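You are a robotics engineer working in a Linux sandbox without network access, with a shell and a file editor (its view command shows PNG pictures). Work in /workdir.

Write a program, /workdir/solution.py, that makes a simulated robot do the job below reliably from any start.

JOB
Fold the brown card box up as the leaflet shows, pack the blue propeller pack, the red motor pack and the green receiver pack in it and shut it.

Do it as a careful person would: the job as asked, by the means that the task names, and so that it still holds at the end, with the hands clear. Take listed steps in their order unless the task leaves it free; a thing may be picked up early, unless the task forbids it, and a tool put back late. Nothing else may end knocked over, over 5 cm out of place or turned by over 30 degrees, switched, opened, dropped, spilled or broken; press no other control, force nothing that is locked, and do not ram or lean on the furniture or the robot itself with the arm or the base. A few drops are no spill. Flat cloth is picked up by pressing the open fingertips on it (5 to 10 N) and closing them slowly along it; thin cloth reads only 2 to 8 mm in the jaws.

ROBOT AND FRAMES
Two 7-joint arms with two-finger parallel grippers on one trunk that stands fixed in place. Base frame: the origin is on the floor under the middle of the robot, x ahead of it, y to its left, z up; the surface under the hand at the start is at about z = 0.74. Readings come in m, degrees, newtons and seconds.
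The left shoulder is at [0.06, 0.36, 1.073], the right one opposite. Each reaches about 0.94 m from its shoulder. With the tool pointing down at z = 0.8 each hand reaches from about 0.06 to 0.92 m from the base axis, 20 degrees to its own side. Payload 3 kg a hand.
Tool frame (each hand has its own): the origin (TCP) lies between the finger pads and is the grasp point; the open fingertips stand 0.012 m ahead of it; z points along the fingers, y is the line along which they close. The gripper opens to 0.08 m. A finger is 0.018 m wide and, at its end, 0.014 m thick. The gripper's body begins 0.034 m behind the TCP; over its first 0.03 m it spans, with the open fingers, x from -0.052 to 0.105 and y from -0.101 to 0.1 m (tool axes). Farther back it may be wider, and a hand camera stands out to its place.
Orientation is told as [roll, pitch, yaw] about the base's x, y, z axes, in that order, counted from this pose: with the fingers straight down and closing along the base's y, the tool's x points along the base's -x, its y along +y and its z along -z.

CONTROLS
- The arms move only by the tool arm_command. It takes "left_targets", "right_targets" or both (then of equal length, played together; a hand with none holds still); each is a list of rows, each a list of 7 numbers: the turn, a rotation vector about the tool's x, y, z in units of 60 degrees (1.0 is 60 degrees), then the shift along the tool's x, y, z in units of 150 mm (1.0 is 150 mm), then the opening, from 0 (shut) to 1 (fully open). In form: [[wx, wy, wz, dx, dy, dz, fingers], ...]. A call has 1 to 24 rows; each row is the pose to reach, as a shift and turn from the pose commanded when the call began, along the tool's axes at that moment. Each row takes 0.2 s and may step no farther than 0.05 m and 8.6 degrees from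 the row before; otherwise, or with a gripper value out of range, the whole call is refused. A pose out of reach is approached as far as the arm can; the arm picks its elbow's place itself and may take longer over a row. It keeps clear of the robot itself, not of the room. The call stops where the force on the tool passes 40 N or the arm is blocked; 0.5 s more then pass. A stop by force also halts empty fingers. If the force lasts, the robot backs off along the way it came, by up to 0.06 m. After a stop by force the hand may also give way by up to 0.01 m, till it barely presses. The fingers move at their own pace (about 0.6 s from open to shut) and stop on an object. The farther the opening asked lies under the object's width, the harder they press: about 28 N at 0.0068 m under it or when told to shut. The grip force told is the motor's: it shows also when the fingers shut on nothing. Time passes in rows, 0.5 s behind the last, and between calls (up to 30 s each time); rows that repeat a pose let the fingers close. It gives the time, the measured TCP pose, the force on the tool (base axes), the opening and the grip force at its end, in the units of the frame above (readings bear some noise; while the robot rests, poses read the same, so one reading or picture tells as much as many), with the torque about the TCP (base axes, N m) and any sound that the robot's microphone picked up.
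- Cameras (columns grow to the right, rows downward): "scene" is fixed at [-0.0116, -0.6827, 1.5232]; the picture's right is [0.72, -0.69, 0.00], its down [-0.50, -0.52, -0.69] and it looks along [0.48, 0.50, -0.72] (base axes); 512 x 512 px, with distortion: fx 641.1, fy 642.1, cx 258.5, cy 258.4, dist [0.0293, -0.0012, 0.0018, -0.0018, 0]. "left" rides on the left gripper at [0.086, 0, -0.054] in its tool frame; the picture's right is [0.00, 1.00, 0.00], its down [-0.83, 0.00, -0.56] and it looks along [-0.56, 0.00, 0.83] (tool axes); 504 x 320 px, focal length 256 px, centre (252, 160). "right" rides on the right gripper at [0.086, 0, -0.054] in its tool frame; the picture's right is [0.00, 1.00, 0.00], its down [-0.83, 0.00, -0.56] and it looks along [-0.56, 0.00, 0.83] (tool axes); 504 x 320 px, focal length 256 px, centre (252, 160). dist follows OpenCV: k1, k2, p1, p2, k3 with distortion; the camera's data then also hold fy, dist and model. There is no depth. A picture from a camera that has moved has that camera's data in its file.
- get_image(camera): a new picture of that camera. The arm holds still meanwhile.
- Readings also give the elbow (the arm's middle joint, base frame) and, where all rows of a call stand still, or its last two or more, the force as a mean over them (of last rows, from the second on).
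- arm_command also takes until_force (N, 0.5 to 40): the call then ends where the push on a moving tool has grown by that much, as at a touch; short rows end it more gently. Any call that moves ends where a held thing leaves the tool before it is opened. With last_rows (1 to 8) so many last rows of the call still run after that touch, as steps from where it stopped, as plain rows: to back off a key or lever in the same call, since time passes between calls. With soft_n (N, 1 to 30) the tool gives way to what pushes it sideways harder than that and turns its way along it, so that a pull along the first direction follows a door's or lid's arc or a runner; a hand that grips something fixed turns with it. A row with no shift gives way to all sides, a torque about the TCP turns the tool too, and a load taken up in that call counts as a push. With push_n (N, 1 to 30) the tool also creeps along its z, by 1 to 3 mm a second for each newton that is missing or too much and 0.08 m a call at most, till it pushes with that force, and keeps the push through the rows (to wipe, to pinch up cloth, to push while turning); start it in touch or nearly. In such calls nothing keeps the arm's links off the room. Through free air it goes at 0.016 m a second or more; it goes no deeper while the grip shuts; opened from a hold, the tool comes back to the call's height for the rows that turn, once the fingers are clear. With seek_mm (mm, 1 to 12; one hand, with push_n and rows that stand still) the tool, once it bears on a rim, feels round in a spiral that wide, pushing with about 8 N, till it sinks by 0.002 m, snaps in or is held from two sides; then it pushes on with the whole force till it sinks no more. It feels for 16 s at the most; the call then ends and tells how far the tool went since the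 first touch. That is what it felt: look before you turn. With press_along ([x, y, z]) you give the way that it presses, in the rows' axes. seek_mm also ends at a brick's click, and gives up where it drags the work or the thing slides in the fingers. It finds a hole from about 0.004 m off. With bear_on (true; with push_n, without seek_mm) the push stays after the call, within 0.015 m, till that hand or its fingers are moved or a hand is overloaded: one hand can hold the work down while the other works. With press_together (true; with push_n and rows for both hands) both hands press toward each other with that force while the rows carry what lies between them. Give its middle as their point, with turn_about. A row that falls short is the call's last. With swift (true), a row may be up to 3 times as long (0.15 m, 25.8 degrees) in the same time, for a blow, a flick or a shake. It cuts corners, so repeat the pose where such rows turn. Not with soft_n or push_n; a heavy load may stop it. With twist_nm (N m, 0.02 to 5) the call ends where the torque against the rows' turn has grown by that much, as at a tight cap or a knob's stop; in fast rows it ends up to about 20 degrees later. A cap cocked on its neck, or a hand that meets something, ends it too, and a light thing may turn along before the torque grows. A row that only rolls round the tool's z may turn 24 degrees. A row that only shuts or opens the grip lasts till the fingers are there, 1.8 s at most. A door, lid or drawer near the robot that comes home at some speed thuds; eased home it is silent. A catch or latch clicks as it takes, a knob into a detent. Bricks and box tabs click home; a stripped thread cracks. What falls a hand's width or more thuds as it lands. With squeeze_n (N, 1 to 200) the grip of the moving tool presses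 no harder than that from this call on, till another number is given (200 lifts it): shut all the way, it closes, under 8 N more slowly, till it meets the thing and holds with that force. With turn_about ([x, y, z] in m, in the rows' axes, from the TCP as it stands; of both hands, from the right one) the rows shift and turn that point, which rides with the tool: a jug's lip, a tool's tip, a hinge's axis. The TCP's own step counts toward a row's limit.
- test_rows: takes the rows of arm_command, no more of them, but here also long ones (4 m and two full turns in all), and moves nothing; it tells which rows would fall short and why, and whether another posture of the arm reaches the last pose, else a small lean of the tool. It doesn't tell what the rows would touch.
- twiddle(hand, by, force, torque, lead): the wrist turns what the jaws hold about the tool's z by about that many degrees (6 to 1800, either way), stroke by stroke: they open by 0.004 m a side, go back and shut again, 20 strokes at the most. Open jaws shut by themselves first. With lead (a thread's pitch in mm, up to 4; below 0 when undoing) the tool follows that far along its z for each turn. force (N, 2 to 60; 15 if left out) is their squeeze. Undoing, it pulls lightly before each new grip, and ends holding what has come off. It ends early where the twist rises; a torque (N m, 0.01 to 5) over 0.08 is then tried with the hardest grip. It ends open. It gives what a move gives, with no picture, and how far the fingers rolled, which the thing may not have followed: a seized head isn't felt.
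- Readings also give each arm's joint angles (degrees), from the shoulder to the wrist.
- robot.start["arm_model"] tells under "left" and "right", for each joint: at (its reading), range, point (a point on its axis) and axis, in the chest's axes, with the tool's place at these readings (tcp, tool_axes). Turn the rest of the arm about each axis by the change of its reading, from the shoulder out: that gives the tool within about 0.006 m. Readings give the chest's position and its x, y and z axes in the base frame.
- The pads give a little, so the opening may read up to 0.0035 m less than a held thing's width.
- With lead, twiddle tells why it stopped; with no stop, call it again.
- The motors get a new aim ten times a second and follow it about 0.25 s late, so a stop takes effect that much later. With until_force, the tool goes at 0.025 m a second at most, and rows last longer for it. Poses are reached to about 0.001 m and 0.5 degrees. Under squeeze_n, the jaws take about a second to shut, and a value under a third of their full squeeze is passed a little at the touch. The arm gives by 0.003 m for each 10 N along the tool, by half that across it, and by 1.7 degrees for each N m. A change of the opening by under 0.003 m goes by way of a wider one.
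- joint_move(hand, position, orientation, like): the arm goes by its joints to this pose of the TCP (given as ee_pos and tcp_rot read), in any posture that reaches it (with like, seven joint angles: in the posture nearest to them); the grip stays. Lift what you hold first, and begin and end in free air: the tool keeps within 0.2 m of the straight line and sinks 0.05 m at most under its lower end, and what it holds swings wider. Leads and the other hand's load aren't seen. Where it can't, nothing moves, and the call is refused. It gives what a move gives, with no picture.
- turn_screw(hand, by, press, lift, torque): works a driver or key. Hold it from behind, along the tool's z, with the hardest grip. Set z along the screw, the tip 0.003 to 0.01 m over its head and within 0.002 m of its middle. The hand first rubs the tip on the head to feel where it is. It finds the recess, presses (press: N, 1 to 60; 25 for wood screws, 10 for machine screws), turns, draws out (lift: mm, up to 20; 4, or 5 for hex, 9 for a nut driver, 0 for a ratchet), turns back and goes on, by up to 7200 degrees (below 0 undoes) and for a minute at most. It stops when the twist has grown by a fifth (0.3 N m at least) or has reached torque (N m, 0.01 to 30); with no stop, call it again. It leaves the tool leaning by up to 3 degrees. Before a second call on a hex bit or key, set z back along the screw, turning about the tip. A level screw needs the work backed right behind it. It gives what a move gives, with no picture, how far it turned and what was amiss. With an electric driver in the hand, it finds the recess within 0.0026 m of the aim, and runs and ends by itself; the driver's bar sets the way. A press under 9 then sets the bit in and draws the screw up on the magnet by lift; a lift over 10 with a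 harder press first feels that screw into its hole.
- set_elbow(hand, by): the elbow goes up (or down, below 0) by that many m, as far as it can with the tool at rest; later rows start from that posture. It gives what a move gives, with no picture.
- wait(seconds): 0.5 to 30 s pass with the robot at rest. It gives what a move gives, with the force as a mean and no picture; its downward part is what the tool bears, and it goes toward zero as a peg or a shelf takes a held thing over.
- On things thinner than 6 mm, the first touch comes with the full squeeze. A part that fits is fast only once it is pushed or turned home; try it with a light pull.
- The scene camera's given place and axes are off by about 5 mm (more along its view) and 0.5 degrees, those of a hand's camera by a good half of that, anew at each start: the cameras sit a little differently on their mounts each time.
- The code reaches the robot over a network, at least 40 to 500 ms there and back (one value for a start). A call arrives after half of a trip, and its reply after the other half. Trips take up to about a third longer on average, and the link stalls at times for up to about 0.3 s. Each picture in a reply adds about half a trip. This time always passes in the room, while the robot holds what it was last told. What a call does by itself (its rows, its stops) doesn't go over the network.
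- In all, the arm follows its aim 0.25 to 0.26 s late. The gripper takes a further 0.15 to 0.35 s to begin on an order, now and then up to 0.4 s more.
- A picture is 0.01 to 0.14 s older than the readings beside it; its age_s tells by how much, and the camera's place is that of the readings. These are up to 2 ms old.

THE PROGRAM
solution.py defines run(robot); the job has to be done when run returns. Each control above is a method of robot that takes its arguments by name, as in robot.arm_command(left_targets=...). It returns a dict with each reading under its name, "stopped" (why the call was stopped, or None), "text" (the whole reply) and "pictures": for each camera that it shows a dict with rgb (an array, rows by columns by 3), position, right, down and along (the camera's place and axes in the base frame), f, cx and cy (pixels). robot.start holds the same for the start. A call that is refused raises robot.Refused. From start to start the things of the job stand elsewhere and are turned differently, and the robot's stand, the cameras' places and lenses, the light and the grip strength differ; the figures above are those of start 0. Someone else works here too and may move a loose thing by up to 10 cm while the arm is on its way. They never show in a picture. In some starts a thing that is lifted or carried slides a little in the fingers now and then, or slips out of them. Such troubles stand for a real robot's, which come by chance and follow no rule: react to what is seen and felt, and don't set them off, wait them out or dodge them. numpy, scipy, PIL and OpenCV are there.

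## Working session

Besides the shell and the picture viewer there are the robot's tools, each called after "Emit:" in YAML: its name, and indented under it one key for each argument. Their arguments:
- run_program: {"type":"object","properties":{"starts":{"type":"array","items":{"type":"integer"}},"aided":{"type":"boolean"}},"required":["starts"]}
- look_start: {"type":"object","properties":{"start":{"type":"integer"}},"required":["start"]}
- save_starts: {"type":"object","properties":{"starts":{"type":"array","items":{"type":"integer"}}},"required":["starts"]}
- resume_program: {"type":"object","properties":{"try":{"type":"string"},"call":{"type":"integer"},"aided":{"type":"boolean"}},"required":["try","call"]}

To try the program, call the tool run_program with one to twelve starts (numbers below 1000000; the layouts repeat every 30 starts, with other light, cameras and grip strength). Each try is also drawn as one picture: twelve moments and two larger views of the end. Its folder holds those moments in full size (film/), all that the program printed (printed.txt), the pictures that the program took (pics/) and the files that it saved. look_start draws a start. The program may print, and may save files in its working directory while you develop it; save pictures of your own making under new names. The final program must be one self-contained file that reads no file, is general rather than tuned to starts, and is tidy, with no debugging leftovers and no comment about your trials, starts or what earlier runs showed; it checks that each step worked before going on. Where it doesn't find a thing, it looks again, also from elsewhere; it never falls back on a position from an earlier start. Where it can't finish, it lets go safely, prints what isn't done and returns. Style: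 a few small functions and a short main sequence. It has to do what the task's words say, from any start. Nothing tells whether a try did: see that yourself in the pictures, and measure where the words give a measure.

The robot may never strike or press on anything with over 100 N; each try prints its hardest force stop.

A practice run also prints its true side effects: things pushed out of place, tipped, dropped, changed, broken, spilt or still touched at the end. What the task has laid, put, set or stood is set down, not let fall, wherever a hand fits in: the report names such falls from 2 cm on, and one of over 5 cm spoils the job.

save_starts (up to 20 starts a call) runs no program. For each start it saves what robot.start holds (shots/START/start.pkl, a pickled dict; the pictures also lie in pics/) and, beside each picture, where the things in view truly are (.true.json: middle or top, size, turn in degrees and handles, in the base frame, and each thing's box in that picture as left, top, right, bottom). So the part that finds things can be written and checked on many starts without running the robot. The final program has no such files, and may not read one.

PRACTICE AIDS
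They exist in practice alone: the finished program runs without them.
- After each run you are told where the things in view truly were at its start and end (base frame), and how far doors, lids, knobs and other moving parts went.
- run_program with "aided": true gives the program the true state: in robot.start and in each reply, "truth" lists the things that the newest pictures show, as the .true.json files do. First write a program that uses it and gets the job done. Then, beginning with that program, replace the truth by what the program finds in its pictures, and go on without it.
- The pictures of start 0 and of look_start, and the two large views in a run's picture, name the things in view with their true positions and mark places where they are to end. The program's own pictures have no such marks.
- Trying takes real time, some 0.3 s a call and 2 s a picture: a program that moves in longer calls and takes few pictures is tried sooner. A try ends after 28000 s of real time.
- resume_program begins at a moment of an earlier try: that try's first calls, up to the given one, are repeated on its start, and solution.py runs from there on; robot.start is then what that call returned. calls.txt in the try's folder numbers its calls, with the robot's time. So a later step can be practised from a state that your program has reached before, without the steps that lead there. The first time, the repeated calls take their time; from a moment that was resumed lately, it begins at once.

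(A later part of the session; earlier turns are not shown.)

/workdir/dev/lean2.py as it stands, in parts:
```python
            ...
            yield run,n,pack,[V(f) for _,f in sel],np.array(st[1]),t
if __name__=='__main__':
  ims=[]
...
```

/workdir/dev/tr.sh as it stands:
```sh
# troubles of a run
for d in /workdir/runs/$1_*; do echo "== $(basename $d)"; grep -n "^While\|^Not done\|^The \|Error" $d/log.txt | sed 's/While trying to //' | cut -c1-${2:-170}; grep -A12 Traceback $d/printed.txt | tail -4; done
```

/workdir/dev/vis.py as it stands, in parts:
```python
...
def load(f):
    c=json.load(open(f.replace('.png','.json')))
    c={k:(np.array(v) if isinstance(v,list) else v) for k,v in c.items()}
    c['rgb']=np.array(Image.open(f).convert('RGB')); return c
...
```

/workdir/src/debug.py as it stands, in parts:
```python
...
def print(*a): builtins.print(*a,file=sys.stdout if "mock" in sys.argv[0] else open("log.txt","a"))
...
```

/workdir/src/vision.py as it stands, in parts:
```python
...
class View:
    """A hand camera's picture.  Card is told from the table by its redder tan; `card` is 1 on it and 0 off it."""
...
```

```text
truly, parts that move: brown card box left side turns from 90 (shut) to 0 (open) degrees: -0 at the start, -0 to 124.6 on the way, 89.1 at the end; brown card box left front ear turns from 90 (shut) to 0 (open) degrees: -0 at the start, -0 to 165.8 on the way, 89.6 at the end; brown card box left back ear turns from 90 (shut) to 0 (open) degrees: 0 at the start, 0 to 165.7 on the way, 89.5 at the end; brown card box front wall turns from 90 (shut) to 0 (open) degrees: -0 at the start, -0.3 to 90.5 on the way, 89.5 at the end; brown card box back wall turns from 90 (shut) to 0 (open) degrees: -0 at the start, -0.7 to 90.5 on the way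, 89.1 at the end; brown card box wall top turns from 90 (shut) to 0 (open) degrees: -0 at the start, -0.2 to 84.6 on the way, 84.3 at the end; brown card box right side turns from 90 (shut) to 0 (open) degrees: -0 at the start, -0.6 to 127.3 on the way, 89.1 at the end; brown card box inner wall turns from 90 (shut) to 0 (open) degrees: -0 at the start, -0 to 109.3 on the way, 94.9 at the end

start 273: the program ran to its end; ended at 1016 s after 453 calls; force stops 12, the hardest at 59 N; side effects: none; picture: runs/129_start273/film.png
truly, at the start (base frame, m): brown card box middle [0.489, -0.171, 0.741], turned 156.0 degrees; blue propeller pack middle [0.393, 0.143, 0.749], turned -132.0 degrees; brown card box inside top [0.489, -0.173, 0.743], turned 156.0 degrees; red motor pack middle [0.453, 0.06, 0.75], turned -4.0 degrees; green receiver pack middle [0.548, 0.127, 0.748], turned 104.0 degrees; brown card box back wall middle [0.445, -0.274, 0.741], turned to -0.0 degrees (shut 90.0, open 0.0); brown card box left side middle [0.579, -0.21, 0.741], turned to -0.0 degrees (shut 90.0, open 0.0); brown card box left back ear middle [0.534, -0.312, 0.741], turned to 0.0 degrees (shut 90.0, open 0.0); brown card box right side middle [0.4, -0.132, 0.741], turned to -0.0 degrees (shut 90.0, open 0.0); brown card box right back ear middle [0.356, -0.235, 0.741], turned to 0.0 degrees (shut 90.0, open 0.0); brown card box front wall middle [0.534, -0.068, 0.741], turned to -0.0 degrees (shut 90.0, open 0.0); brown card box left front ear middle [0.623, -0.107, 0.741], turned to -0.0 degrees (shut 90.0, open 0.0); box leaflet middle [0.749, -0.163, 0.873], turned -90.0 degrees; brown card box lid middle [0.402, -0.372, 0.741], turned to -0.0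 degrees (shut 90.0, open 0.0); brown card box wall top middle [0.546, -0.042, 0.741], turned to -0.0 degrees (shut 90.0, open 0.0); brown card box left lid wing middle [0.48, -0.41, 0.741], turned to 0.0 degrees (shut 90.0, open 0.0)
truly, at the end (base frame, m): brown card box middle [0.474, -0.003, 0.741], turned 177.0 degrees; blue propeller pack middle [0.473, -0.04, 0.752], turned 177.0 degrees; brown card box lid flap middle [0.478, 0.07, 0.813], turned to 89.3 degrees (shut 90.0, open 0.0); brown card box wall top middle [0.478, 0.08, 0.792], turned to 92.4 degrees (shut 90.0, open 0.0); brown card box lid middle [0.474, -0.014, 0.813], turned to 79.3 degrees (shut 90.0, open 0.0); brown card box front wall middle [0.478, 0.084, 0.767], turned to 89.4 degrees (shut 90.0, open 0.0); brown card box left lid wing middle [0.541, -0.009, 0.794], turned to 89.1 degrees (shut 90.0, open 0.0); brown card box right lid wing middle [0.407, -0.003, 0.794], turned to 88.6 degrees (shut 90.0, open 0.0); brown card box back wall middle [0.47, -0.091, 0.767], turned to 86.2 degrees (shut 90.0, open 0.0); brown card box left side middle [0.546, -0.006, 0.767], turned to 89.4 degrees (shut 90.0, open 0.0); brown card box right back ear middle [0.427, -0.084, 0.767], turned to 89.3 degrees (shut 90.0, open 0.0); brown card box right side middle [0.402, 0.0, 0.767], turned to 89.4 degrees (shut 90.0, open 0.0); box leaflet middle [0.749, -0.163, 0.873], turned -90.0 degrees
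truly, parts that move: brown card box back wall turns from 90 (shut) to 0 (open) degrees: -0 at the start, -0.4 to 90.5 on the way, 86.2 at the end; brown card box left side turns from 90 (shut) to 0 (open) degrees: -0 at the start, -0 to 124.9 on the way, 89.4 at the end; brown card box left back ear turns from 90 (shut) to 0 (open) degrees: 0 at the start, 0 to 166.6 on the way, 89.3 at the end; brown card box right side turns from 90 (shut) to 0 (open) degrees: -0 at the start, -0.3 to 126.8 on the way, 89.4 at the end; brown card box right back ear turns from 90 (shut) to 0 (open) degrees: 0 at the start, 0 to 166.9 on the way, 89.3 at the end; brown card box front wall turns from 90 (shut) to 0 (open) degrees: -0 at the start, -0.5 to 90.5 on the way, 89.4 at the end; brown card box left front ear turns from 90 (shut) to 0 (open) degrees: -0 at the start, -0 to 166.2 on the way, 89.6 at the end; brown card box lid turns from 90 (shut) to 0 (open) degrees: -0 at the start, -0.4 to 79.4 on the way, 79.3 at the end

start 274: the program ran to its end; ended at 957 s after 419 calls; force stops 0; side effects: none; picture: runs/129_start274/film.png
truly, at the start (base frame, m): brown card box middle [0.468, -0.169, 0.741], turned -168.0 degrees; blue propeller pack middle [0.471, 0.109, 0.749], turned -59.0 degrees; brown card box inside top [0.468, -0.17, 0.743], turned -168.0 degrees; red motor pack middle [0.585, 0.13, 0.75], turned 164.0 degrees; green receiver pack middle [0.589, 0.049, 0.748], turned 128.0 degrees; brown card box back wall middle [0.492, -0.278, 0.741], turned to -0.0 degrees (shut 90.0, open 0.0); brown card box right back ear middle [0.397, -0.299, 0.741], turned to 0.0 degrees (shut 90.0, open 0.0); brown card box left back ear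 middle [0.586, -0.257, 0.741], turned to 0.0 degrees (shut 90.0, open 0.0); brown card box lid middle [0.515, -0.383, 0.741], turned to 0.0 degrees (shut 90.0, open 0.0); brown card box right side middle [0.373, -0.19, 0.741], turned to -0.0 degrees (shut 90.0, open 0.0); brown card box right lid wing middle [0.431, -0.405, 0.741], turned to 0.0 degrees (shut 90.0, open 0.0); brown card box left lid wing middle [0.6, -0.367, 0.741], turned to 0.0 degrees (shut 90.0, open 0.0); brown card box left side middle [0.562, -0.148, 0.741], turned to -0.0 degrees (shut 90.0, open 0.0); box leaflet middle [0.749, -0.22, 0.873], turned -90.0 degrees; brown card box left front ear middle [0.538, -0.038, 0.741], turned to -0.0 degrees (shut 90.0, open 0.0); brown card box inner wall middle [0.431, -0.003, 0.741], turned to 0.0 degrees (shut 90.0, open 0.0)
truly, at the end (base frame, m): brown card box middle [0.474, -0.02, 0.741], turned 177.0 degrees; brown card box wall top middle [0.478, 0.063, 0.793], turned to 89.8 degrees (shut 90.0, open 0.0); brown card box lid flap middle [0.478, 0.055, 0.773], turned to 87.5 degrees (shut 90.0, open 0.0); brown card box front wall middle [0.479, 0.066, 0.767], turned to 89.4 degrees (shut 90.0, open 0.0); brown card box inner wall middle [0.478, 0.059, 0.767], turned to 89.4 degrees (shut 90.0, open 0.0); brown card box lid middle [0.473, -0.028, 0.793], turned to 92.2 degrees (shut 90.0, open 0.0); brown card box left lid wing middle [0.541, -0.028, 0.773], turned to 89.3 degrees (shut 90.0, open 0.0); brown card box back wall middle [0.469, -0.108, 0.767], turned to 87.5 degrees (shut 90.0, open 0.0); brown card box left side middle [0.545, -0.025, 0.767], turned to 89.2 degrees (shut 90.0, open 0.0); brown card box right lid wing middle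 [0.406, -0.02, 0.773], turned to 88.4 degrees (shut 90.0, open 0.0); brown card box right side middle [0.402, -0.016, 0.767], turned to 89.2 degrees (shut 90.0, open 0.0); box leaflet middle [0.749, -0.22, 0.873], turned -90.0 degrees
truly, parts that move: brown card box back wall turns from 90 (shut) to 0 (open) degrees: -0 at the start, -0.5 to 90.5 on the way, 87.5 at the end; brown card box right back ear turns from 90 (shut) to 0 (open) degrees: 0 at the start, 0 to 166.4 on the way, 89.5 at the end; brown card box left back ear turns from 90 (shut) to 0 (open) degrees: 0 at the start, 0 to 166.3 on the way, 89.5 at the end; brown card box lid turns from 90 (shut) to 0 (open) degrees: 0 at the start, -0.4 to 92.2 on the way, 92.2 at the end; brown card box right side turns from 90 (shut) to 0 (open) degrees: -0 at the start, -0 to 127.6 on the way, 89.2 at the end; brown card box right lid wing turns from 90 (shut) to 0 (open) degrees: 0 at the start, 0 to 170.3 on the way, 88.4 at the end; brown card box left lid wing turns from 90 (shut) to 0 (open) degrees: 0 at the start, 0 to 172 on the way, 89.3 at the end; brown card box left side turns from 90 (shut) to 0 (open) degrees: -0 at the start, -0 to 126.7 on the way, 89.2 at the end

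start 275: the program ran to its end; ended at 908 s after 389 calls; force stops 5, the hardest at 59 N; side effects: none; picture: runs/129_start275/film.png
truly, at the start (base frame, m): brown card box middle [0.473, -0.14, 0.741], turned 179.0 degrees; blue propeller pack middle [0.391, 0.129, 0.749], turned -26.0 degrees; brown card box inside top [0.473, -0.141, 0.743], turned 179.0 degrees; red motor pack middle [0.551, 0.09, 0.75], turned -56.0 degrees; green receiver pack middle [0.579, 0.171, 0.748], turned -29.0 degrees; box leaflet middle [0.699, -0.17, 0.873], turned -90.0 degrees; label carton middle [0.733, -0.225, 1.249], turned -94.0 degrees; brown card box left back ear middle [0.569, -0.252, 0.741], turned to 0.0 degrees (shut 90.0, open 0.0); lamp strip carton middle [0.733, -0.317, 1.262], turned -87.0 degrees; lens carton middle [0.733, -0.141, 1.247], turned -89.0 degrees; brown card box left lid wing middle [0.558, -0.363, 0.741], turned to 0.0 degrees (shut 90.0, open 0.0); connector carton middle [0.733, -0.407, 1.24], turned -92.0 degrees; brown card box left side middle [0.57, -0.141, 0.741], turned to -0.0 degrees (shut 90.0, open 0.0); brown card box back wall middle [0.472, -0.252, 0.741], turned to -0.0 degrees (shut 90.0, open 0.0); brown card box lid middle [0.471, -0.359, 0.741], turned to 0.0 degrees (shut 90.0, open 0.0); brown card box left front ear middle [0.571, -0.028, 0.741], turned to -0.0 degrees (shut 90.0, open 0.0)
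truly, at the end (base frame, m): brown card box middle [0.418, 0.029, 0.741], turned -180.0 degrees; blue propeller pack middle [0.655, 0.11, 0.749], turned -90.0 degrees; brown card box inside top [0.418, 0.027, 0.743], turned -180.0 degrees; red motor pack middle [0.551, 0.09, 0.75], turned -56.0 degrees; green receiver pack middle [0.579, 0.171, 0.748], turned -29.0 degrees; brown card box lid flap middle [0.418, -0.26, 0.858], turned to 15.9 degrees (shut 90.0, open 0.0); brown card box lid middle [0.418, -0.176, 0.802], turned to 8.3 degrees (shut 90.0, open 0.0); brown card box left lid wing middle [0.503, -0.175, 0.81], turned to 20.8 degrees (shut 90.0, open 0.0); brown card box wall top middle [0.418, 0.112, 0.793], turned to 87.9 degrees (shut 90.0, open 0.0); brown card box right lid wing middle [0.332, -0.176, 0.808], turned to 15.5 degrees (shut 90.0, open 0.0); brown card box left front ear middle [0.46, 0.112, 0.767], turned to 89.6 degrees (shut 90.0, open 0.0); brown card box front wall middle [0.418, 0.116, 0.767], turned to 89.4 degrees (shut 90.0, open 0.0); brown card box inner wall middle [0.418, 0.108, 0.768], turned to 91.3 degrees (shut 90.0, open 0.0); brown card box right front ear middle [0.375, 0.112, 0.767], turned to 89.6 degrees (shut 90.0, open 0.0); brown card box left back ear middle [0.461, -0.054, 0.767], turned to 90.5 degrees (shut 90.0, open 0.0); brown card box left side middle [0.49, 0.029, 0.767], turned to 89.1 degrees (shut 90.0, open 0.0)
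truly, parts that move: brown card box left back ear turns from 90 (shut) to 0 (open) degrees: 0 at the start, 0 to 167.7 on the way, 90.5 at the end; brown card box left lid wing turns from 90 (shut) to 0 (open) degrees: 0 at the start, 0 to 48.5 on the way, 20.8 at the end; brown card box left side turns from 90 (shut) to 0 (open) degrees: -0 at the start, -0 to 122 on the way, 89.1 at the end; brown card box back wall turns from 90 (shut) to 0 (open) degrees: -0 at the start, -0.7 to 28.5 on the way, 20.7 at the end; brown card box lid turns from 90 (shut) to 0 (open) degrees: 0 at the start, -0.4 to 30 on the way, 8.3 at the end; brown card box left front ear turns from 90 (shut) to 0 (open) degrees: -0 at the start, -0 to 167.4 on the way, 89.6 at the end; brown card box right back ear turns from 90 (shut) to 0 (open) degrees: 0 at the start, 0 to 169.3 on the way, 90.8 at the end; brown card box inner wall turns from 90 (shut) to 0 (open) degrees: 0 at the start, 0 to 108.9 on the way, 91.3 at the end

start 276: the program ran to its end; ended at 789 s after 367 calls; force stops 6, the hardest at 65 N; side effects: none; picture: runs/129_start276/film.png
truly, at the start (base frame, m): brown card box middle [0.482, -0.015, 0.741], turned 162.0 degrees; blue propeller pack middle [0.401, 0.175, 0.749], turned -174.0 degrees; brown card box inside top [0.481, -0.017, 0.743], turned 162.0 degrees; red motor pack middle [0.513, 0.232, 0.75], turned 68.0 degrees; green receiver pack middle [0.673, 0.172, 0.748], turned -143.0 degrees; brown card box right back ear middle [0.355, -0.092, 0.741], turned to 0.0 degrees (shut 90.0, open 0.0); brown card box back wall middle [0.447, -0.122, 0.741], turned to -0.0 degrees (shut 90.0, open 0.0); brown card box right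 side middle [0.39, 0.015, 0.741], turned to -0.0 degrees (shut 90.0, open 0.0); brown card box inner wall middle [0.534, 0.146, 0.741], turned to -0.0 degrees (shut 90.0, open 0.0); brown card box wall top middle [0.525, 0.119, 0.741], turned to -0.0 degrees (shut 90.0, open 0.0); brown card box right lid wing middle [0.331, -0.2, 0.741], turned to 0.0 degrees (shut 90.0, open 0.0); brown card box left back ear middle [0.54, -0.152, 0.741], turned to 0.0 degrees (shut 90.0, open 0.0); brown card box lid middle [0.414, -0.224, 0.741], turned to 0.0 degrees (shut 90.0, open 0.0); brown card box left side middle [0.574, -0.045, 0.741], turned to -0.0 degrees (shut 90.0, open 0.0); brown card box front wall middle [0.517, 0.091, 0.741], turned to -0.0 degrees (shut 90.0, open 0.0); brown card box right front ear middle [0.424, 0.122, 0.741], turned to -0.0 degrees (shut 90.0, open 0.0)
truly, at the end (base frame, m): brown card box middle [0.467, 0.061, 0.741], turned -180.0 degrees; blue propeller pack middle [0.634, 0.228, 0.749], turned 90.0 degrees; brown card box inside top [0.467, 0.059, 0.743], turned -180.0 degrees; red motor pack middle [0.513, 0.232, 0.75], turned 68.0 degrees; green receiver pack middle [0.673, 0.172, 0.748], turned -143.0 degrees; brown card box lid flap middle [0.467, -0.232, 0.851], turned to 15.1 degrees (shut 90.0, open 0.0); brown card box lid middle [0.467, -0.145, 0.798], turned to 9.4 degrees (shut 90.0, open 0.0); brown card box left lid wing middle [0.552, -0.145, 0.806], turned to 22.3 degrees (shut 90.0, open 0.0); brown card box wall top middle [0.467, 0.144, 0.793], turned to 89.0 degrees (shut 90.0, open 0.0); brown card box right lid wing middle [0.381, -0.146, 0.805], turned to 17.3 degrees (shut 90.0, open 0.0); brown card box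 left front ear middle [0.509, 0.144, 0.767], turned to 89.6 degrees (shut 90.0, open 0.0); brown card box front wall middle [0.467, 0.148, 0.767], turned to 89.4 degrees (shut 90.0, open 0.0); brown card box inner wall middle [0.467, 0.141, 0.767], turned to 90.2 degrees (shut 90.0, open 0.0); brown card box right front ear middle [0.424, 0.144, 0.767], turned to 89.6 degrees (shut 90.0, open 0.0); brown card box left back ear middle [0.51, -0.024, 0.767], turned to 87.2 degrees (shut 90.0, open 0.0); brown card box left side middle [0.538, 0.061, 0.767], turned to 89.2 degrees (shut 90.0, open 0.0)
truly, parts that move: brown card box right back ear turns from 90 (shut) to 0 (open) degrees: 0 at the start, 0 to 166.2 on the way, 86.6 at the end; brown card box back wall turns from 90 (shut) to 0 (open) degrees: -0 at the start, -0.6 to 27 on the way, 18.6 at the end; brown card box right side turns from 90 (shut) to 0 (open) degrees: -0 at the start, -0.4 to 126.9 on the way, 89.2 at the end; brown card box inner wall turns from 90 (shut) to 0 (open) degrees: -0 at the start, -0 to 103.4 on the way, 90.2 at the end; brown card box wall top turns from 90 (shut) to 0 (open) degrees: -0 at the start, -0.2 to 97.5 on the way, 89 at the end; brown card box right lid wing turns from 90 (shut) to 0 (open) degrees: 0 at the start, 0 to 21.5 on the way, 17.3 at the end; brown card box left back ear turns from 90 (shut) to 0 (open) degrees: 0 at the start, 0 to 166.1 on the way, 87.2 at the end; brown card box lid turns from 90 (shut) to 0 (open) degrees: 0 at the start, -0.4 to 36.7 on the way, 9.4 at the end

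start 277: the program ran to its end; ended at 1021 s after 414 calls; force stops 1, the hardest at 40 N; side effects: none; picture: runs/129_start277/film.png
truly, at the start (base frame, m): brown card box middle [0.358, -0.147, 0.741], turned -169.0 degrees; blue propeller pack middle [0.345, 0.102, 0.749], turned 32.0 degrees; brown card box inside top [0.358, -0.149, 0.743], turned -169.0 degrees; red motor pack middle [0.434, 0.057, 0.75], turned -14.0 degrees; green receiver pack middle [0.55, 0.115, 0.748], turned -161.0 degrees; label carton middle [0.683, -0.225, 1.249], turned -94.0 degrees; lens carton middle [0.683, -0.141, 1.247], turned -89.0 degrees; lamp strip carton middle [0.683, -0.317, 1.262], turned -87.0 degrees; box leaflet middle [0.642, -0.233, 0.873], turned -90.0 degrees; connector carton middle [0.683, -0.407, 1.24], turned -92.0 degrees; brown card box left back ear middle [0.475, -0.238, 0.741], turned to 0.0 degrees (shut 90.0, open 0.0); brown card box left side middle [0.453, -0.128, 0.741], turned to -0.0 degrees (shut 90.0, open 0.0); brown card box back wall middle [0.38, -0.257, 0.741], turned to -0.0 degrees (shut 90.0, open 0.0); brown card box left lid wing middle [0.487, -0.348, 0.741], turned to 0.0 degrees (shut 90.0, open 0.0); brown card box lid middle [0.401, -0.362, 0.741], turned to 0.0 degrees (shut 90.0, open 0.0); brown card box left front ear middle [0.431, -0.018, 0.741], turned to -0.0 degrees (shut 90.0, open 0.0)
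truly, at the end (base frame, m): brown card box middle [0.365, 0.069, 0.741], turned 179.0 degrees; brown card box wall top middle [0.366, 0.152, 0.792], turned to 91.9 degrees (shut 90.0, open 0.0); brown card box lid flap middle [0.366, 0.144, 0.773], turned to 87.5 degrees (shut 90.0, open 0.0); brown card box front wall middle [0.366, 0.155, 0.767], turned to 89.4 degrees (shut 90.0, open 0.0); brown card box inner wall middle [0.366, 0.148, 0.767], turned to 87.3 degrees (shut 90.0, open 0.0); brown card box lid middle [0.364, 0.061, 0.793], turned to 92.1 degrees (shut 90.0, open 0.0); brown card box left lid wing middle [0.431, 0.064, 0.773], turned to 90.4 degrees (shut 90.0, open 0.0); brown card box back wall middle [0.363, -0.019, 0.767], turned to 87.5 degrees (shut 90.0, open 0.0); brown card box left side middle [0.436, 0.067, 0.767], turned to 89.4 degrees (shut 90.0, open 0.0); brown card box right lid wing middle [0.298, 0.066, 0.773], turned to 90.0 degrees (shut 90.0, open 0.0); brown card box right side middle [0.293, 0.07, 0.767], turned to 89.4 degrees (shut 90.0, open 0.0); box leaflet middle [0.642, -0.233, 0.873], turned -90.0 degrees; lens carton middle [0.683, -0.141, 1.247], turned -89.0 degrees; skid carton middle [0.683, -0.053, 1.255], turned -92.0 degrees; label carton middle [0.683, -0.225, 1.249], turned -94.0 degrees
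truly, parts that move: brown card box left back ear turns from 90 (shut) to 0 (open) degrees: 0 at the start, 0 to 166.1 on the way, 89.4 at the end; brown card box left side turns from 90 (shut) to 0 (open) degrees: -0 at the start, -0 to 124.9 on the way, 89.4 at the end; brown card box back wall turns from 90 (shut) to 0 (open) degrees: -0 at the start, -0.6 to 90.5 on the way, 87.5 at the end; brown card box left lid wing turns from 90 (shut) to 0 (open) degrees: 0 at the start, 0 to 172 on the way, 90.4 at the end; brown card box lid turns from 90 (shut) to 0 (open) degrees: 0 at the start, -0.5 to 92.1 on the way, 92.1 at the end; brown card box left front ear turns from 90 (shut) to 0 (open) degrees: -0 at the start, -0 to 166.6 on the way, 89.6 at the end; brown card box inner wall turns from 90 (shut) to 0 (open) degrees: 0 at the start, 0 to 100.9 on the way, 87.3 at the end; brown card box wall top turns from 90 (shut) to 0 (open) degrees: -0 at the start, -0.1 to 97.8 on the way, 91.9 at the end

start 278: the program ran to its end; ended at 15 s after 15 calls; force stops 0; side effects: none; picture: runs/129_start278/film.png
truly, at the start (base frame, m): brown card box middle [0.467, -0.104, 0.741], turned -175.0 degrees; blue propeller pack middle [0.387, 0.23, 0.749], turned 150.0 degrees; brown card box inside top [0.467, -0.106, 0.743], turned -175.0 degrees; red motor pack middle [0.594, 0.15, 0.75], turned -180.0 degrees; green receiver pack middle [0.479, 0.168, 0.748], turned 114.0 degrees; box leaflet middle [0.699, -0.12, 0.873], turned -90.0 degrees; brown card box left lid wing middle [0.572, -0.319, 0.741], turned to 0.0 degrees (shut 90.0, open 0.0); brown card box left back ear middle [0.573, -0.207, 0.741], turned to 0.0 degrees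 (shut 90.0, open 0.0); brown card box lid middle [0.486, -0.323, 0.741], turned to 0.0 degrees (shut 90.0, open 0.0); brown card box back wall middle [0.477, -0.216, 0.741], turned to -0.0 degrees (shut 90.0, open 0.0); brown card box left side middle [0.564, -0.096, 0.741], turned to -0.0 degrees (shut 90.0, open 0.0); brown card box lid flap middle [0.494, -0.424, 0.741], turned to 0.0 degrees (shut 90.0, open 0.0); brown card box right lid wing middle [0.399, -0.333, 0.741], turned to 0.0 degrees (shut 90.0, open 0.0); brown card box right back ear middle [0.38, -0.224, 0.741], turned to 0.0 degrees (shut 90.0, open 0.0); door lever middle [0.822, 0.611, 1.021], turned to -0.0 degrees (shut 0.0, open 40.0); brown card box right side middle [0.37, -0.112, 0.741], turned to -0.0 degrees (shut 90.0, open 0.0)
truly, at the end (base frame, m): brown card box middle [0.467, -0.104, 0.741], turned -175.0 degrees; blue propeller pack middle [0.387, 0.23, 0.749], turned 150.0 degrees; brown card box inside top [0.467, -0.106, 0.743], turned -175.0 degrees; red motor pack middle [0.594, 0.15, 0.75], turned -180.0 degrees; green receiver pack middle [0.479, 0.168, 0.748], turned 114.0 degrees; brown card box inner wall middle [0.453, 0.065, 0.741], turned to 0.0 degrees (shut 90.0, open 0.0); brown card box right front ear middle [0.361, 0.0, 0.741], turned to -0.0 degrees (shut 90.0, open 0.0); brown card box wall top middle [0.455, 0.037, 0.741], turned to -0.0 degrees (shut 90.0, open 0.0); brown card box right back ear middle [0.38, -0.224, 0.741], turned to 0.0 degrees (shut 90.0, open 0.0); brown card box right lid wing middle [0.399, -0.333, 0.741], turned to 0.0 degrees (shut 90.0, open 0.0); brown card box front wall middle [0.458, 0.008, 0.741], turned to -0.0 degrees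 (shut 90.0, open 0.0); brown card box lid middle [0.486, -0.323, 0.741], turned to 0.0 degrees (shut 90.0, open 0.0); brown card box back wall middle [0.477, -0.216, 0.741], turned to -0.0 degrees (shut 90.0, open 0.0); brown card box left front ear middle [0.555, 0.016, 0.741], turned to -0.0 degrees (shut 90.0, open 0.0); brown card box right side middle [0.37, -0.112, 0.741], turned to -0.0 degrees (shut 90.0, open 0.0); brown card box lid flap middle [0.494, -0.424, 0.741], turned to 0.0 degrees (shut 90.0, open 0.0)
truly, parts that move: brown card box left lid wing turns from 90 (shut) to 0 (open) degrees: 0 at the start, 0 to 0 on the way, 0 at the end; brown card box left back ear turns from 90 (shut) to 0 (open) degrees: 0 at the start, 0 to 0 on the way, 0 at the end; brown card box lid turns from 90 (shut) to 0 (open) degrees: 0 at the start, 0 to 0 on the way, 0 at the end; brown card box back wall turns from 90 (shut) to 0 (open) degrees: -0 at the start, -0 to -0 on the way, -0 at the end; brown card box left side turns from 90 (shut) to 0 (open) degrees: -0 at the start, -0 to -0 on the way, -0 at the end; brown card box lid flap turns from 90 (shut) to 0 (open) degrees: 0 at the start, 0 to 0 on the way, 0 at the end; brown card box right lid wing turns from 90 (shut) to 0 (open) degrees: 0 at the start, 0 to 0 on the way, 0 at the end; brown card box right back ear turns from 90 (shut) to 0 (open) degrees: 0 at the start, 0 to 0 on the way, 0 at the end

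start 279: the program ran to its end; ended at 846 s after 389 calls; force stops 0; side effects: none; picture: runs/129_start279/film.png
truly, at the start (base frame, m): brown card box middle [0.502, -0.188, 0.741], turned -177.0 degrees; blue propeller pack middle [0.666, 0.072, 0.749], turned 75.0 degrees; brown card box inside top [0.502, -0.19, 0.743], turned -177.0 degrees; red motor pack middle [0.398, 0.059, 0.75], turned 99.0 degrees; green receiver pack middle [0.561, 0.085, 0.748], turned -19.0 degrees; lens carton middle [0.783, -0.241, 1.247], turned -89.0 degrees; label carton middle [0.783, -0.325, 1.249], turned -94.0 degrees; box leaflet middle [0.749, -0.27, 0.873], turned -90.0 degrees; skid carton middle [0.783, -0.153, 1.255], turned -92.0 degrees; lamp strip carton middle [0.783, -0.417, 1.262], turned -87.0 degrees; light switch middle [0.836, 0.11, 1.15], turned to 9.0 degrees (shut -9.0, open 9.0); bearing carton middle [0.783, -0.062, 1.243], turned -87.0 degrees; brown card box left back ear middle [0.605, -0.294, 0.741], turned to 0.0 degrees (shut 90.0, open 0.0); brown card box left side middle [0.599, -0.183, 0.741], turned to -0.0 degrees (shut 90.0, open 0.0); connector carton middle [0.783, -0.507, 1.24], turned -92.0 degrees; brown card box back wall middle [0.508, -0.3, 0.741], turned to -0.0 degrees (shut 90.0, open 0.0)
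truly, at the end (base frame, m): brown card box middle [0.469, -0.007, 0.741], turned 179.0 degrees; brown card box wall top middle [0.471, 0.077, 0.792], turned to 94.0 degrees (shut 90.0, open 0.0); brown card box lid flap middle [0.471, 0.068, 0.773], turned to 87.5 degrees (shut 90.0, open 0.0); brown card box front wall middle [0.471, 0.08, 0.767], turned to 89.5 degrees (shut 90.0, open 0.0); brown card box inner wall middle [0.471, 0.073, 0.767], turned to 85.2 degrees (shut 90.0, open 0.0); brown card box lid middle [0.469, -0.014, 0.793], turned to 92.1 degrees (shut 90.0, open 0.0); brown card box left lid wing middle [0.537, -0.012, 0.773], turned to 88.0 degrees (shut 90.0, open 0.0); brown card box back wall middle [0.468, -0.095, 0.767], turned to 87.5 degrees (shut 90.0, open 0.0); brown card box left side middle [0.541, -0.009, 0.767], turned to 90.0 degrees (shut 90.0, open 0.0); brown card box right lid wing middle [0.402, -0.009, 0.773], turned to 88.8 degrees (shut 90.0, open 0.0); brown card box right side middle [0.398, -0.005, 0.767], turned to 89.6 degrees (shut 90.0, open 0.0); box leaflet middle [0.749, -0.27, 0.873], turned -90.0 degrees; light switch middle [0.836, 0.11, 1.15], turned to 9.0 degrees (shut -9.0, open 9.0); lens carton middle [0.783, -0.241, 1.247], turned -89.0 degrees; skid carton middle [0.783, -0.153, 1.255], turned -92.0 degrees; label carton middle [0.783, -0.325, 1.249], turned -94.0 degrees
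truly, parts that move: light switch turns from -9 (shut) to 9 (open) degrees: 9 at the start, 9 to 9 on the way, 9 at the end; brown card box left back ear turns from 90 (shut) to 0 (open) degrees: 0 at the start, 0 to 166.7 on the way, 89.5 at the end; brown card box left side turns from 90 (shut) to 0 (open) degrees: -0 at the start, -0 to 126 on the way, 90 at the end; brown card box back wall turns from 90 (shut) to 0 (open) degrees: -0 at the start, -0.9 to 90.5 on the way, 87.5 at the end; brown card box right back ear turns from 90 (shut) to 0 (open) degrees: 0 at the start, 0 to 166.6 on the way, 89.4 at the end; brown card box right side turns from 90 (shut) to 0 (open) degrees: -0 at the start, -0 to 126.7 on the way, 89.6 at the end; brown card box inner wall turns from 90 (shut) to 0 (open) degrees: 0 at the start, 0 to 100.2 on the way, 85.2 at the end; brown card box right front ear turns from 90 (shut) to 0 (open) degrees: -0 at the start, -0 to 166.7 on the way, 89.6 at the end

start 280: the program ran to its end; ended at 545 s after 252 calls; force stops 3, the hardest at 40 N; side effects: none; picture: runs/129_start280/film.png
truly, at the start (base frame, m): brown card box middle [0.391, -0.208, 0.741], turned -174.0 degrees; blue propeller pack middle [0.362, 0.103, 0.749], turned 23.0 degrees; brown card box inside top [0.392, -0.209, 0.743], turned -174.0 degrees; red motor pack middle [0.542, 0.076, 0.75], turned -159.0 degrees; green receiver pack middle [0.574, 0.143, 0.748], turned 0.0 degrees; box leaflet middle [0.635, -0.201, 0.873], turned -90.0 degrees; label carton middle [0.683, -0.225, 1.249], turned -94.0 degrees; lamp strip carton middle [0.683, -0.317, 1.262], turned -87.0 degrees; brown card box left side middle [0.488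, -0.197, 0.741], turned to -0.0 degrees (shut 90.0, open 0.0); brown card box left back ear middle [0.5, -0.308, 0.741], turned to 0.0 degrees (shut 90.0, open 0.0); brown card box back wall middle [0.404, -0.319, 0.741], turned to -0.0 degrees (shut 90.0, open 0.0); brown card box left front ear middle [0.475, -0.085, 0.741], turned to -0.0 degrees (shut 90.0, open 0.0); brown card box left lid wing middle [0.502, -0.419, 0.741], turned to 0.0 degrees (shut 90.0, open 0.0); brown card box front wall middle [0.379, -0.096, 0.741], turned to -0.0 degrees (shut 90.0, open 0.0); brown card box right side middle [0.295, -0.218, 0.741], turned to -0.0 degrees (shut 90.0, open 0.0); brown card box lid middle [0.415, -0.426, 0.741], turned to 0.0 degrees (shut 90.0, open 0.0)
truly, at the end (base frame, m): brown card box middle [0.353, 0.016, 0.742], turned 180.0 degrees; blue propeller pack middle [0.491, 0.115, 0.749], turned -89.0 degrees; brown card box inside top [0.353, 0.015, 0.743], turned 180.0 degrees; red motor pack middle [0.542, 0.076, 0.75], turned -159.0 degrees; green receiver pack middle [0.574, 0.143, 0.748], turned 0.0 degrees; brown card box wall top middle [0.353, 0.1, 0.793], turned to 80.2 degrees (shut 90.0, open 0.0); brown card box inner wall middle [0.353, 0.096, 0.768], turned to 98.9 degrees (shut 90.0, open 0.0); brown card box front wall middle [0.353, 0.103, 0.767], turned to 89.5 degrees (shut 90.0, open 0.0); brown card box lid middle [0.353, -0.203, 0.741], turned to 0.0 degrees (shut 90.0, open 0.0); brown card box left back ear middle [0.397, -0.067, 0.768], turned to 90.2 degrees (shut 90.0, open 0.0); brown card box left side middle [0.425, 0.016, 0.767], turned to 88.6 degrees (shut 90.0, open 0.0); brown card box left lid wing middle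 [0.44, -0.206, 0.742], turned to 0.3 degrees (shut 90.0, open 0.0); brown card box back wall middle [0.353, -0.096, 0.742], turned to -0.0 degrees (shut 90.0, open 0.0); brown card box right back ear middle [0.309, -0.067, 0.768], turned to 90.8 degrees (shut 90.0, open 0.0); brown card box right side middle [0.281, 0.016, 0.767], turned to 88.6 degrees (shut 90.0, open 0.0); brown card box right lid wing middle [0.266, -0.206, 0.742], turned to 0.3 degrees (shut 90.0, open 0.0)
truly, parts that move: brown card box left side turns from 90 (shut) to 0 (open) degrees: -0 at the start, -0 to 128.3 on the way, 88.6 at the end; brown card box left back ear turns from 90 (shut) to 0 (open) degrees: 0 at the start, 0 to 166.1 on the way, 90.2 at the end; brown card box back wall turns from 90 (shut) to 0 (open) degrees: -0 at the start, -0.6 to 1.5 on the way, -0 at the end; brown card box left front ear turns from 90 (shut) to 0 (open) degrees: -0 at the start, -0 to 167.5 on the way, 89.8 at the end; brown card box left lid wing turns from 90 (shut) to 0 (open) degrees: 0 at the start, 0 to 0.3 on the way, 0.3 at the end; brown card box front wall turns from 90 (shut) to 0 (open) degrees: -0 at the start, -0.2 to 90.2 on the way, 89.5 at the end; brown card box right side turns from 90 (shut) to 0 (open) degrees: -0 at the start, -0 to 125.5 on the way, 88.6 at the end; brown card box lid turns from 90 (shut) to 0 (open) degrees: 0 at the start, -0.4 to 1.2 on the way, 0 at the end

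start 281: the program ran to its end; ended at 551 s after 228 calls; force stops 1, the hardest at 40 N; side effects: none; picture: runs/129_start281/film.png
truly, at the start (base frame, m): brown card box middle [0.471, -0.012, 0.741], turned 173.0 degrees; blue propeller pack middle [0.431, 0.246, 0.749], turned 149.0 degrees; brown card box inside top [0.471, -0.013, 0.743], turned 173.0 degrees; red motor pack middle [0.523, 0.285, 0.75], turned -91.0 degrees; green receiver pack middle [0.609, 0.233, 0.748], turned -31.0 degrees; box leaflet middle [0.749, -0.07, 0.873], turned -90.0 degrees; brown card box left back ear middle [0.554, -0.134, 0.741], turned to 0.0 degrees (shut 90.0, open 0.0); brown card box left side middle [0.567, -0.023, 0.741], turned to -0.0 degrees (shut 90.0, open 0.0); brown card box left lid wing middle [0.53, -0.243, 0.741], turned to 0.0 degrees (shut 90.0, open 0.0); brown card box back wall middle [0.457, -0.123, 0.741], turned to -0.0 degrees (shut 90.0, open 0.0); brown card box lid middle [0.444, -0.229, 0.741], turned to 0.0 degrees (shut 90.0, open 0.0); brown card box left front ear middle [0.581, 0.088, 0.741], turned to -0.0 degrees (shut 90.0, open 0.0); brown card box front wall middle [0.484, 0.1, 0.741], turned to -0.0 degrees (shut 90.0, open 0.0); brown card box right back ear middle [0.361, -0.111, 0.741], turned to 0.0 degrees (shut 90.0, open 0.0); brown card box inner wall middle [0.491, 0.157, 0.741], turned to 0.0 degrees (shut 90.0, open 0.0); brown card box right side middle [0.374, 0.0, 0.741], turned to -0.0 degrees (shut 90.0, open 0.0)
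truly, at the end (base frame, m): brown card box middle [0.466, -0.021, 0.741], turned -180.0 degrees; blue propeller pack middle [0.431, 0.246, 0.749], turned 149.0 degrees; brown card box inside top [0.466, -0.023, 0.743], turned -180.0 degrees; red motor pack middle [0.523, 0.285, 0.75], turned -91.0 degrees; green receiver pack middle [0.609, 0.233, 0.748], turned -31.0 degrees; brown card box lid flap middle [0.466, -0.32, 0.831], turned to 22.0 degrees (shut 90.0, open 0.0); brown card box wall top middle [0.466, 0.062, 0.793], turned to 84.4 degrees (shut 90.0, open 0.0); brown card box lid middle [0.466, -0.232, 0.781], turned to 20.9 degrees (shut 90.0, open 0.0); brown card box left lid wing middle [0.553, -0.235, 0.782], turned to 0.3 degrees (shut 90.0, open 0.0); brown card box left front ear middle [0.508, 0.062, 0.768], turned to 89.9 degrees (shut 90.0, open 0.0); brown card box inner wall middle [0.466, 0.058, 0.768], turned to 94.8 degrees (shut 90.0, open 0.0); brown card box front wall middle [0.466, 0.066, 0.767], turned to 89.5 degrees (shut 90.0, open 0.0); brown card box right front ear middle [0.423, 0.062, 0.768], turned to 89.9 degrees (shut 90.0, open 0.0); brown card box right lid wing middle [0.379, -0.236, 0.782], turned to 0.3 degrees (shut 90.0, open 0.0); brown card box left back ear middle [0.509, -0.105, 0.768], turned to 87.8 degrees (shut 90.0, open 0.0); brown card box left side middle [0.538, -0.021, 0.767], turned to 88.9 degrees (shut 90.0, open 0.0)
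truly, parts that move: brown card box left back ear turns from 90 (shut) to 0 (open) degrees: 0 at the start, 0 to 166 on the way, 87.8 at the end; brown card box left side turns from 90 (shut) to 0 (open) degrees: -0 at the start, -0 to 125.5 on the way, 88.9 at the end; brown card box left lid wing turns from 90 (shut) to 0 (open) degrees: 0 at the start, 0 to 0.3 on the way, 0.3 at the end; brown card box back wall turns from 90 (shut) to 0 (open) degrees: -0 at the start, -0.6 to 4.8 on the way, 4.8 at the end; brown card box lid turns from 90 (shut) to 0 (open) degrees: 0 at the start, -0.3 to 74.5 on the way, 20.9 at the end; brown card box left front ear turns from 90 (shut) to 0 (open) degrees: -0 at the start, -0.2 to 166.5 on the way, 89.9 at the end; brown card box front wall turns from 90 (shut) to 0 (open) degrees: -0 at the start, -0.4 to 90.4 on the way, 89.5 at the end; brown card box right back ear turns from 90 (shut) to 0 (open) degrees: 0 at the start, 0 to 166.9 on the way, 88.3 at the end
```

```bash
cd /workdir; bash dev/tr.sh 129 150 | head -70; cat runs/129_start278/log.txt | cut -c1-200 | tail -12
```

```text
== 129_start270
292:fold the far wing to 90 degrees: a move was stopped: stopped in row 7 (left hand): the force on the tool passed its limit at 53 N (the readings ar
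318:fold the far wing to 90 degrees: a move was stopped: stopped in row 10 (left hand): the force on the tool passed its limit at 62 N (the readings a
354:fold the far wing to 90 degrees: a move was stopped: stopped in row 10 (left hand): the force on the tool passed its limit at 57 N (the readings a
441:fold the far wing to 90 degrees: a move was stopped: stopped in row 8 (left hand): the force on the tool passed its limit at 46 N (the readings ar
== 129_start271
279:fold the far wing to 90 degrees: a move was stopped: stopped in row 10 (left hand): the force on the tool passed its limit at 55 N (the readings a
321:fold the far wing to 90 degrees: a move was stopped: stopped in row 10 (left hand): the force on the tool passed its limit at 58 N (the readings a
366:fold the far wing to 90 degrees: a move was stopped: stopped in row 7 (left hand): the force on the tool passed its limit at 50 N (the readings ar
410:fold the far wing to 90 degrees: a move was stopped: stopped in row 7 (left hand): the force on the tool passed its limit at 49 N (the readings ar
== 129_start272
354:The box is folded, packed and shut.
== 129_start273
323:pack the red motor pack: the red motor pack slipped out of the fingers
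380:shut the lid: a move was stopped: stopped in row 7 (left hand): the force on the tool passed its limit at 43 N (the readings are from after the st
392:shut the lid: a move was stopped: stopped in row 8 (right hand): the force on the tool passed its limit at 46 N (the readings are from after the s
402:shut the lid: a move was stopped: stopped in row 3 (left hand): the force on the tool passed its limit at 59 N (the readings are from after the st
416:shut the lid: a move was stopped: stopped in row 9 (left hand): the force on the tool passed its limit at 45 N (the readings are from after the st
== 129_start274
306:pack the blue propeller pack: the blue propeller pack slipped out of the fingers
336:pack the red motor pack: the red motor pack slipped out of the fingers
391:The box is folded, packed and shut.
== 129_start275
162:turn up the flap's edge: a move was stopped: stopped in row 3 (left hand): the arm was blocked (hand on something outside); the commanded pose is 
278:fold the far wing to 90 degrees: a move was stopped: stopped in row 10 (left hand): the force on the tool passed its limit at 50 N (the readings a
319:fold the far wing to 90 degrees: a move was stopped: stopped in row 10 (left hand): the force on the tool passed its limit at 54 N (the readings a
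347:fold the far wing to 90 degrees: a move was stopped: stopped in row 5 (left hand): the force on the tool passed its limit at 59 N (the readings ar
== 129_start276
273:fold the far wing to 90 degrees: a move was stopped: stopped in row 7 (left hand): the force on the tool passed its limit at 52 N (the readings ar
299:fold the far wing to 90 degrees: a move was stopped: stopped in row 10 (left hand): the force on the tool passed its limit at 65 N (the readings a
327:fold the far wing to 90 degrees: a move was stopped: stopped in row 10 (left hand): the force on the tool passed its limit at 55 N (the readings a
== 129_start277
189:turn up the flap's edge: a move was stopped: stopped in row 2 (left hand): the arm was blocked (hand on something outside); the commanded pose is 
385:The box is folded, packed and shut.
== 129_start278
== 129_start279
361:The box is folded, packed and shut.
== 129_start280
183:turn up the flap's edge: a move was stopped: out of reach
195:turn up the flap's edge: a move was stopped: out of reach
208:turn up the flap's edge: a move was stopped: out of reach
224:turn up the flap's edge: a move was stopped: out of reach
== 129_start281
[1] survey:1253 L[-58.4 176.  288.9] g80.0/0 F[ 0  0 -1] R[ -60.6 -159.1  288.9] g79.9/0 F[0 0 0] b[17 16  0]5  
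SEE[3] find False 0.13 [ 450. -120.    0.] err [-17.2 -16.   -4.8]
[4] survey:1253 L[-60.4 223.7 289.5] g80.0/0 F[0 0 1] R[ -60.7 -108.8  289.8] g79.9/0 F[1 0 0] b[17 16  0]5  
SEE[6] find False 0.14 [ 450. -120.    0.] err [-17.2 -16.   -4.8]
[7] survey:1253 L[-61.6 123.5 291. ] g80.0/0 F[1 0 0] R[ -59.3 -207.6  289.2] g79.9/0 F[1 0 0] b[17 16  0]5  
SEE[9] find False 0.09 [ 450. -120.    0.] err [-17.2 -16.   -4.8]
[10] survey:1253 L[-61.5 179.5 289.7] g80.0/0 F[-1  0  0] R[ -60.9 -157.   292.1] g79.9/0 F[-1  0  0] b[17 16  0]5  
SEE[12] find False 0.14 [ 450. -120.    0.] err [-17.2 -16.   -4.8]
[13] let_go:1207 L[-61.6 179.1 289.4] g80.0/0 F[0 0 0] b[17 16  0]5  
[14] let_go:1207 R[ -61.  -157.   292.1] g79.9/0 F[0 0 0] b[17 16  0]5  
[15] run:1280 L[-61.6 179.1 289.4] g80.0/0 F[0 0 0] R[ -61.  -157.   292.1] g79.9/0 F[0 0 0] b[17 16  0]5  
Stopped: the blank and the leaflet were not found. Not done: fold up the tray, lock the front wall, crease the lid, pack the packs, shut the box.
```

```bash
cd /workdir; ls runs/129_start278/pics | head -30; ls dev; python3 - <<'E'
import cv2,glob,numpy as np
fs=sorted(glob.glob('runs/129_start278/pics/*left*.png'))[:2]+sorted(glob.glob('runs/129_start278/pics/*right*.png'))[:2]
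im=[cv2.imread(f) for f in fs]; print(fs)
cv2.imwrite('/tmp/a.png',np.vstack([np.hstack(im[:2]),np.hstack(im[2:])]))
E
```

```text
000_left.json
000_left.png
000_right.json
000_right.png
000_scene.json
000_scene.png
002_left.json
002_left.png
003_right.json
003_right.png
006_left.json
006_left.png
007_right.json
007_right.png
009_left.json
009_left.png
010_right.json
010_right.png
013_left.json
013_left.png
014_right.json
014_right.png
c.sh
clr.py
d.sh
data.py
drift.py
drop.py
e1.py
e10.py
e11.py
e12.py
e13.py
e14.py
e15.py
e16.py
e17.py
e18.py
e19.py
e2.py
e20.py
e21.py
e22.py
e23.py
e24.py
e3.py
e4.py
e5.py
e6.py
e7.py
e8.py
e9.py
ed.py
edge.py
g.sh
kin.py
l.sh
lay.py
lean.py
lean2.py
lib.py
lib2.py
lib3.py
locks.py
mk.sh
mkdrop.sh
mkres.sh
mock.py
mont.py
nw.py
o.sh
out.sh
pins.py
post.py
q.sh
res.py
s1.py
s2.py
s3.py
scanshow.py
short.py
tr.sh
v1.py
v10.py
v11.py
v2.py
v3.py
v4.py
v5.py
v6.py
v7.py
v8.py
v9.py
vis.py
wall.py
wander.py
wings.py
['runs/129_start278/pics/000_left.png', 'runs/129_start278/pics/002_left.png', 'runs/129_start278/pics/000_right.png', 'runs/129_start278/pics/003_right.png']
```

View /tmp/a.png

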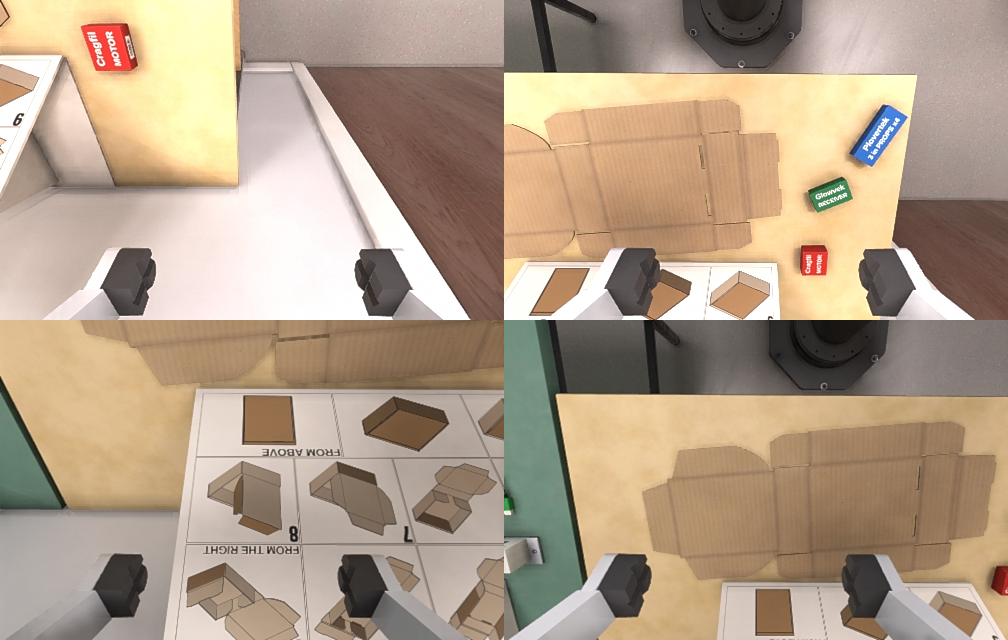

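```bash
cd /workdir; cat > /tmp/s.py <<'E'
import sys,json,cv2,numpy as np
src=''.join(open(f'/workdir/src/{n}.py').read() for n in('motion','fold','vision','main')); exec(src)
def pic(f):
    j=json.load(open(f.replace('.png','.json'))); j['rgb']=cv2.imread(f)[...,::-1].copy(); return j
if __name__=='__main__':
    rows=[]
    for f in sys.argv[1:]:
        p=pic(f); v=View('left',p,np.zeros(7)); g=lambda a:cv2.cvtColor(np.uint8(255*a),cv2.COLOR_GRAY2BGR)
        rows.append(np.hstack([p['rgb'][...,::-1],g(v.card),g(v.seen)]))
    cv2.imwrite('/tmp/a.png',np.vstack(rows))
E
cat runs/129_start278/pics/002_left.json | head -c 600; python3 /tmp/s.py runs/129_start278/pics/002_left.png runs/129_start278/pics/003_right.png; python3 - <<'E'
import cv2
a=cv2.imread('/workdir/runs/129_start278/pics/002_left.png')[...,::-1]
for y,x in((85,100),(100,300),(200,370),(250,350),(110,20),(170,130),(170,30),(130,220),(230,150)): print((y,x),a[y-2:y+3,x-2:x+3].reshape(-1,3).mean(0))
E
```

```text
{"position": [0.3335, 0.0558, 1.1214], "right": [-0.0046, 1.0, 0.0007], "down": [0.9685, 0.0042, 0.2489], "along": [0.2489, 0.0019, -0.9685], "f": 256.2, "cx": 252.0, "cy": 160.0, "age_s": 0.034}(85, 100) [254.36 247.72 191.44]
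(100, 300) [254.6  232.16 174.16]
(200, 370) [254.72 226.52 172.52]
(250, 350) [254.44 225.32 166.8 ]
(110, 20) [254.52 254.52 201.88]
(170, 130) [209.16 162.24 122.24]
(170, 30) [230.44 181.68 137.36]
(130, 220) [195.72 152.92 114.96]
(230, 150) [168.2  131.24 101.12]
```

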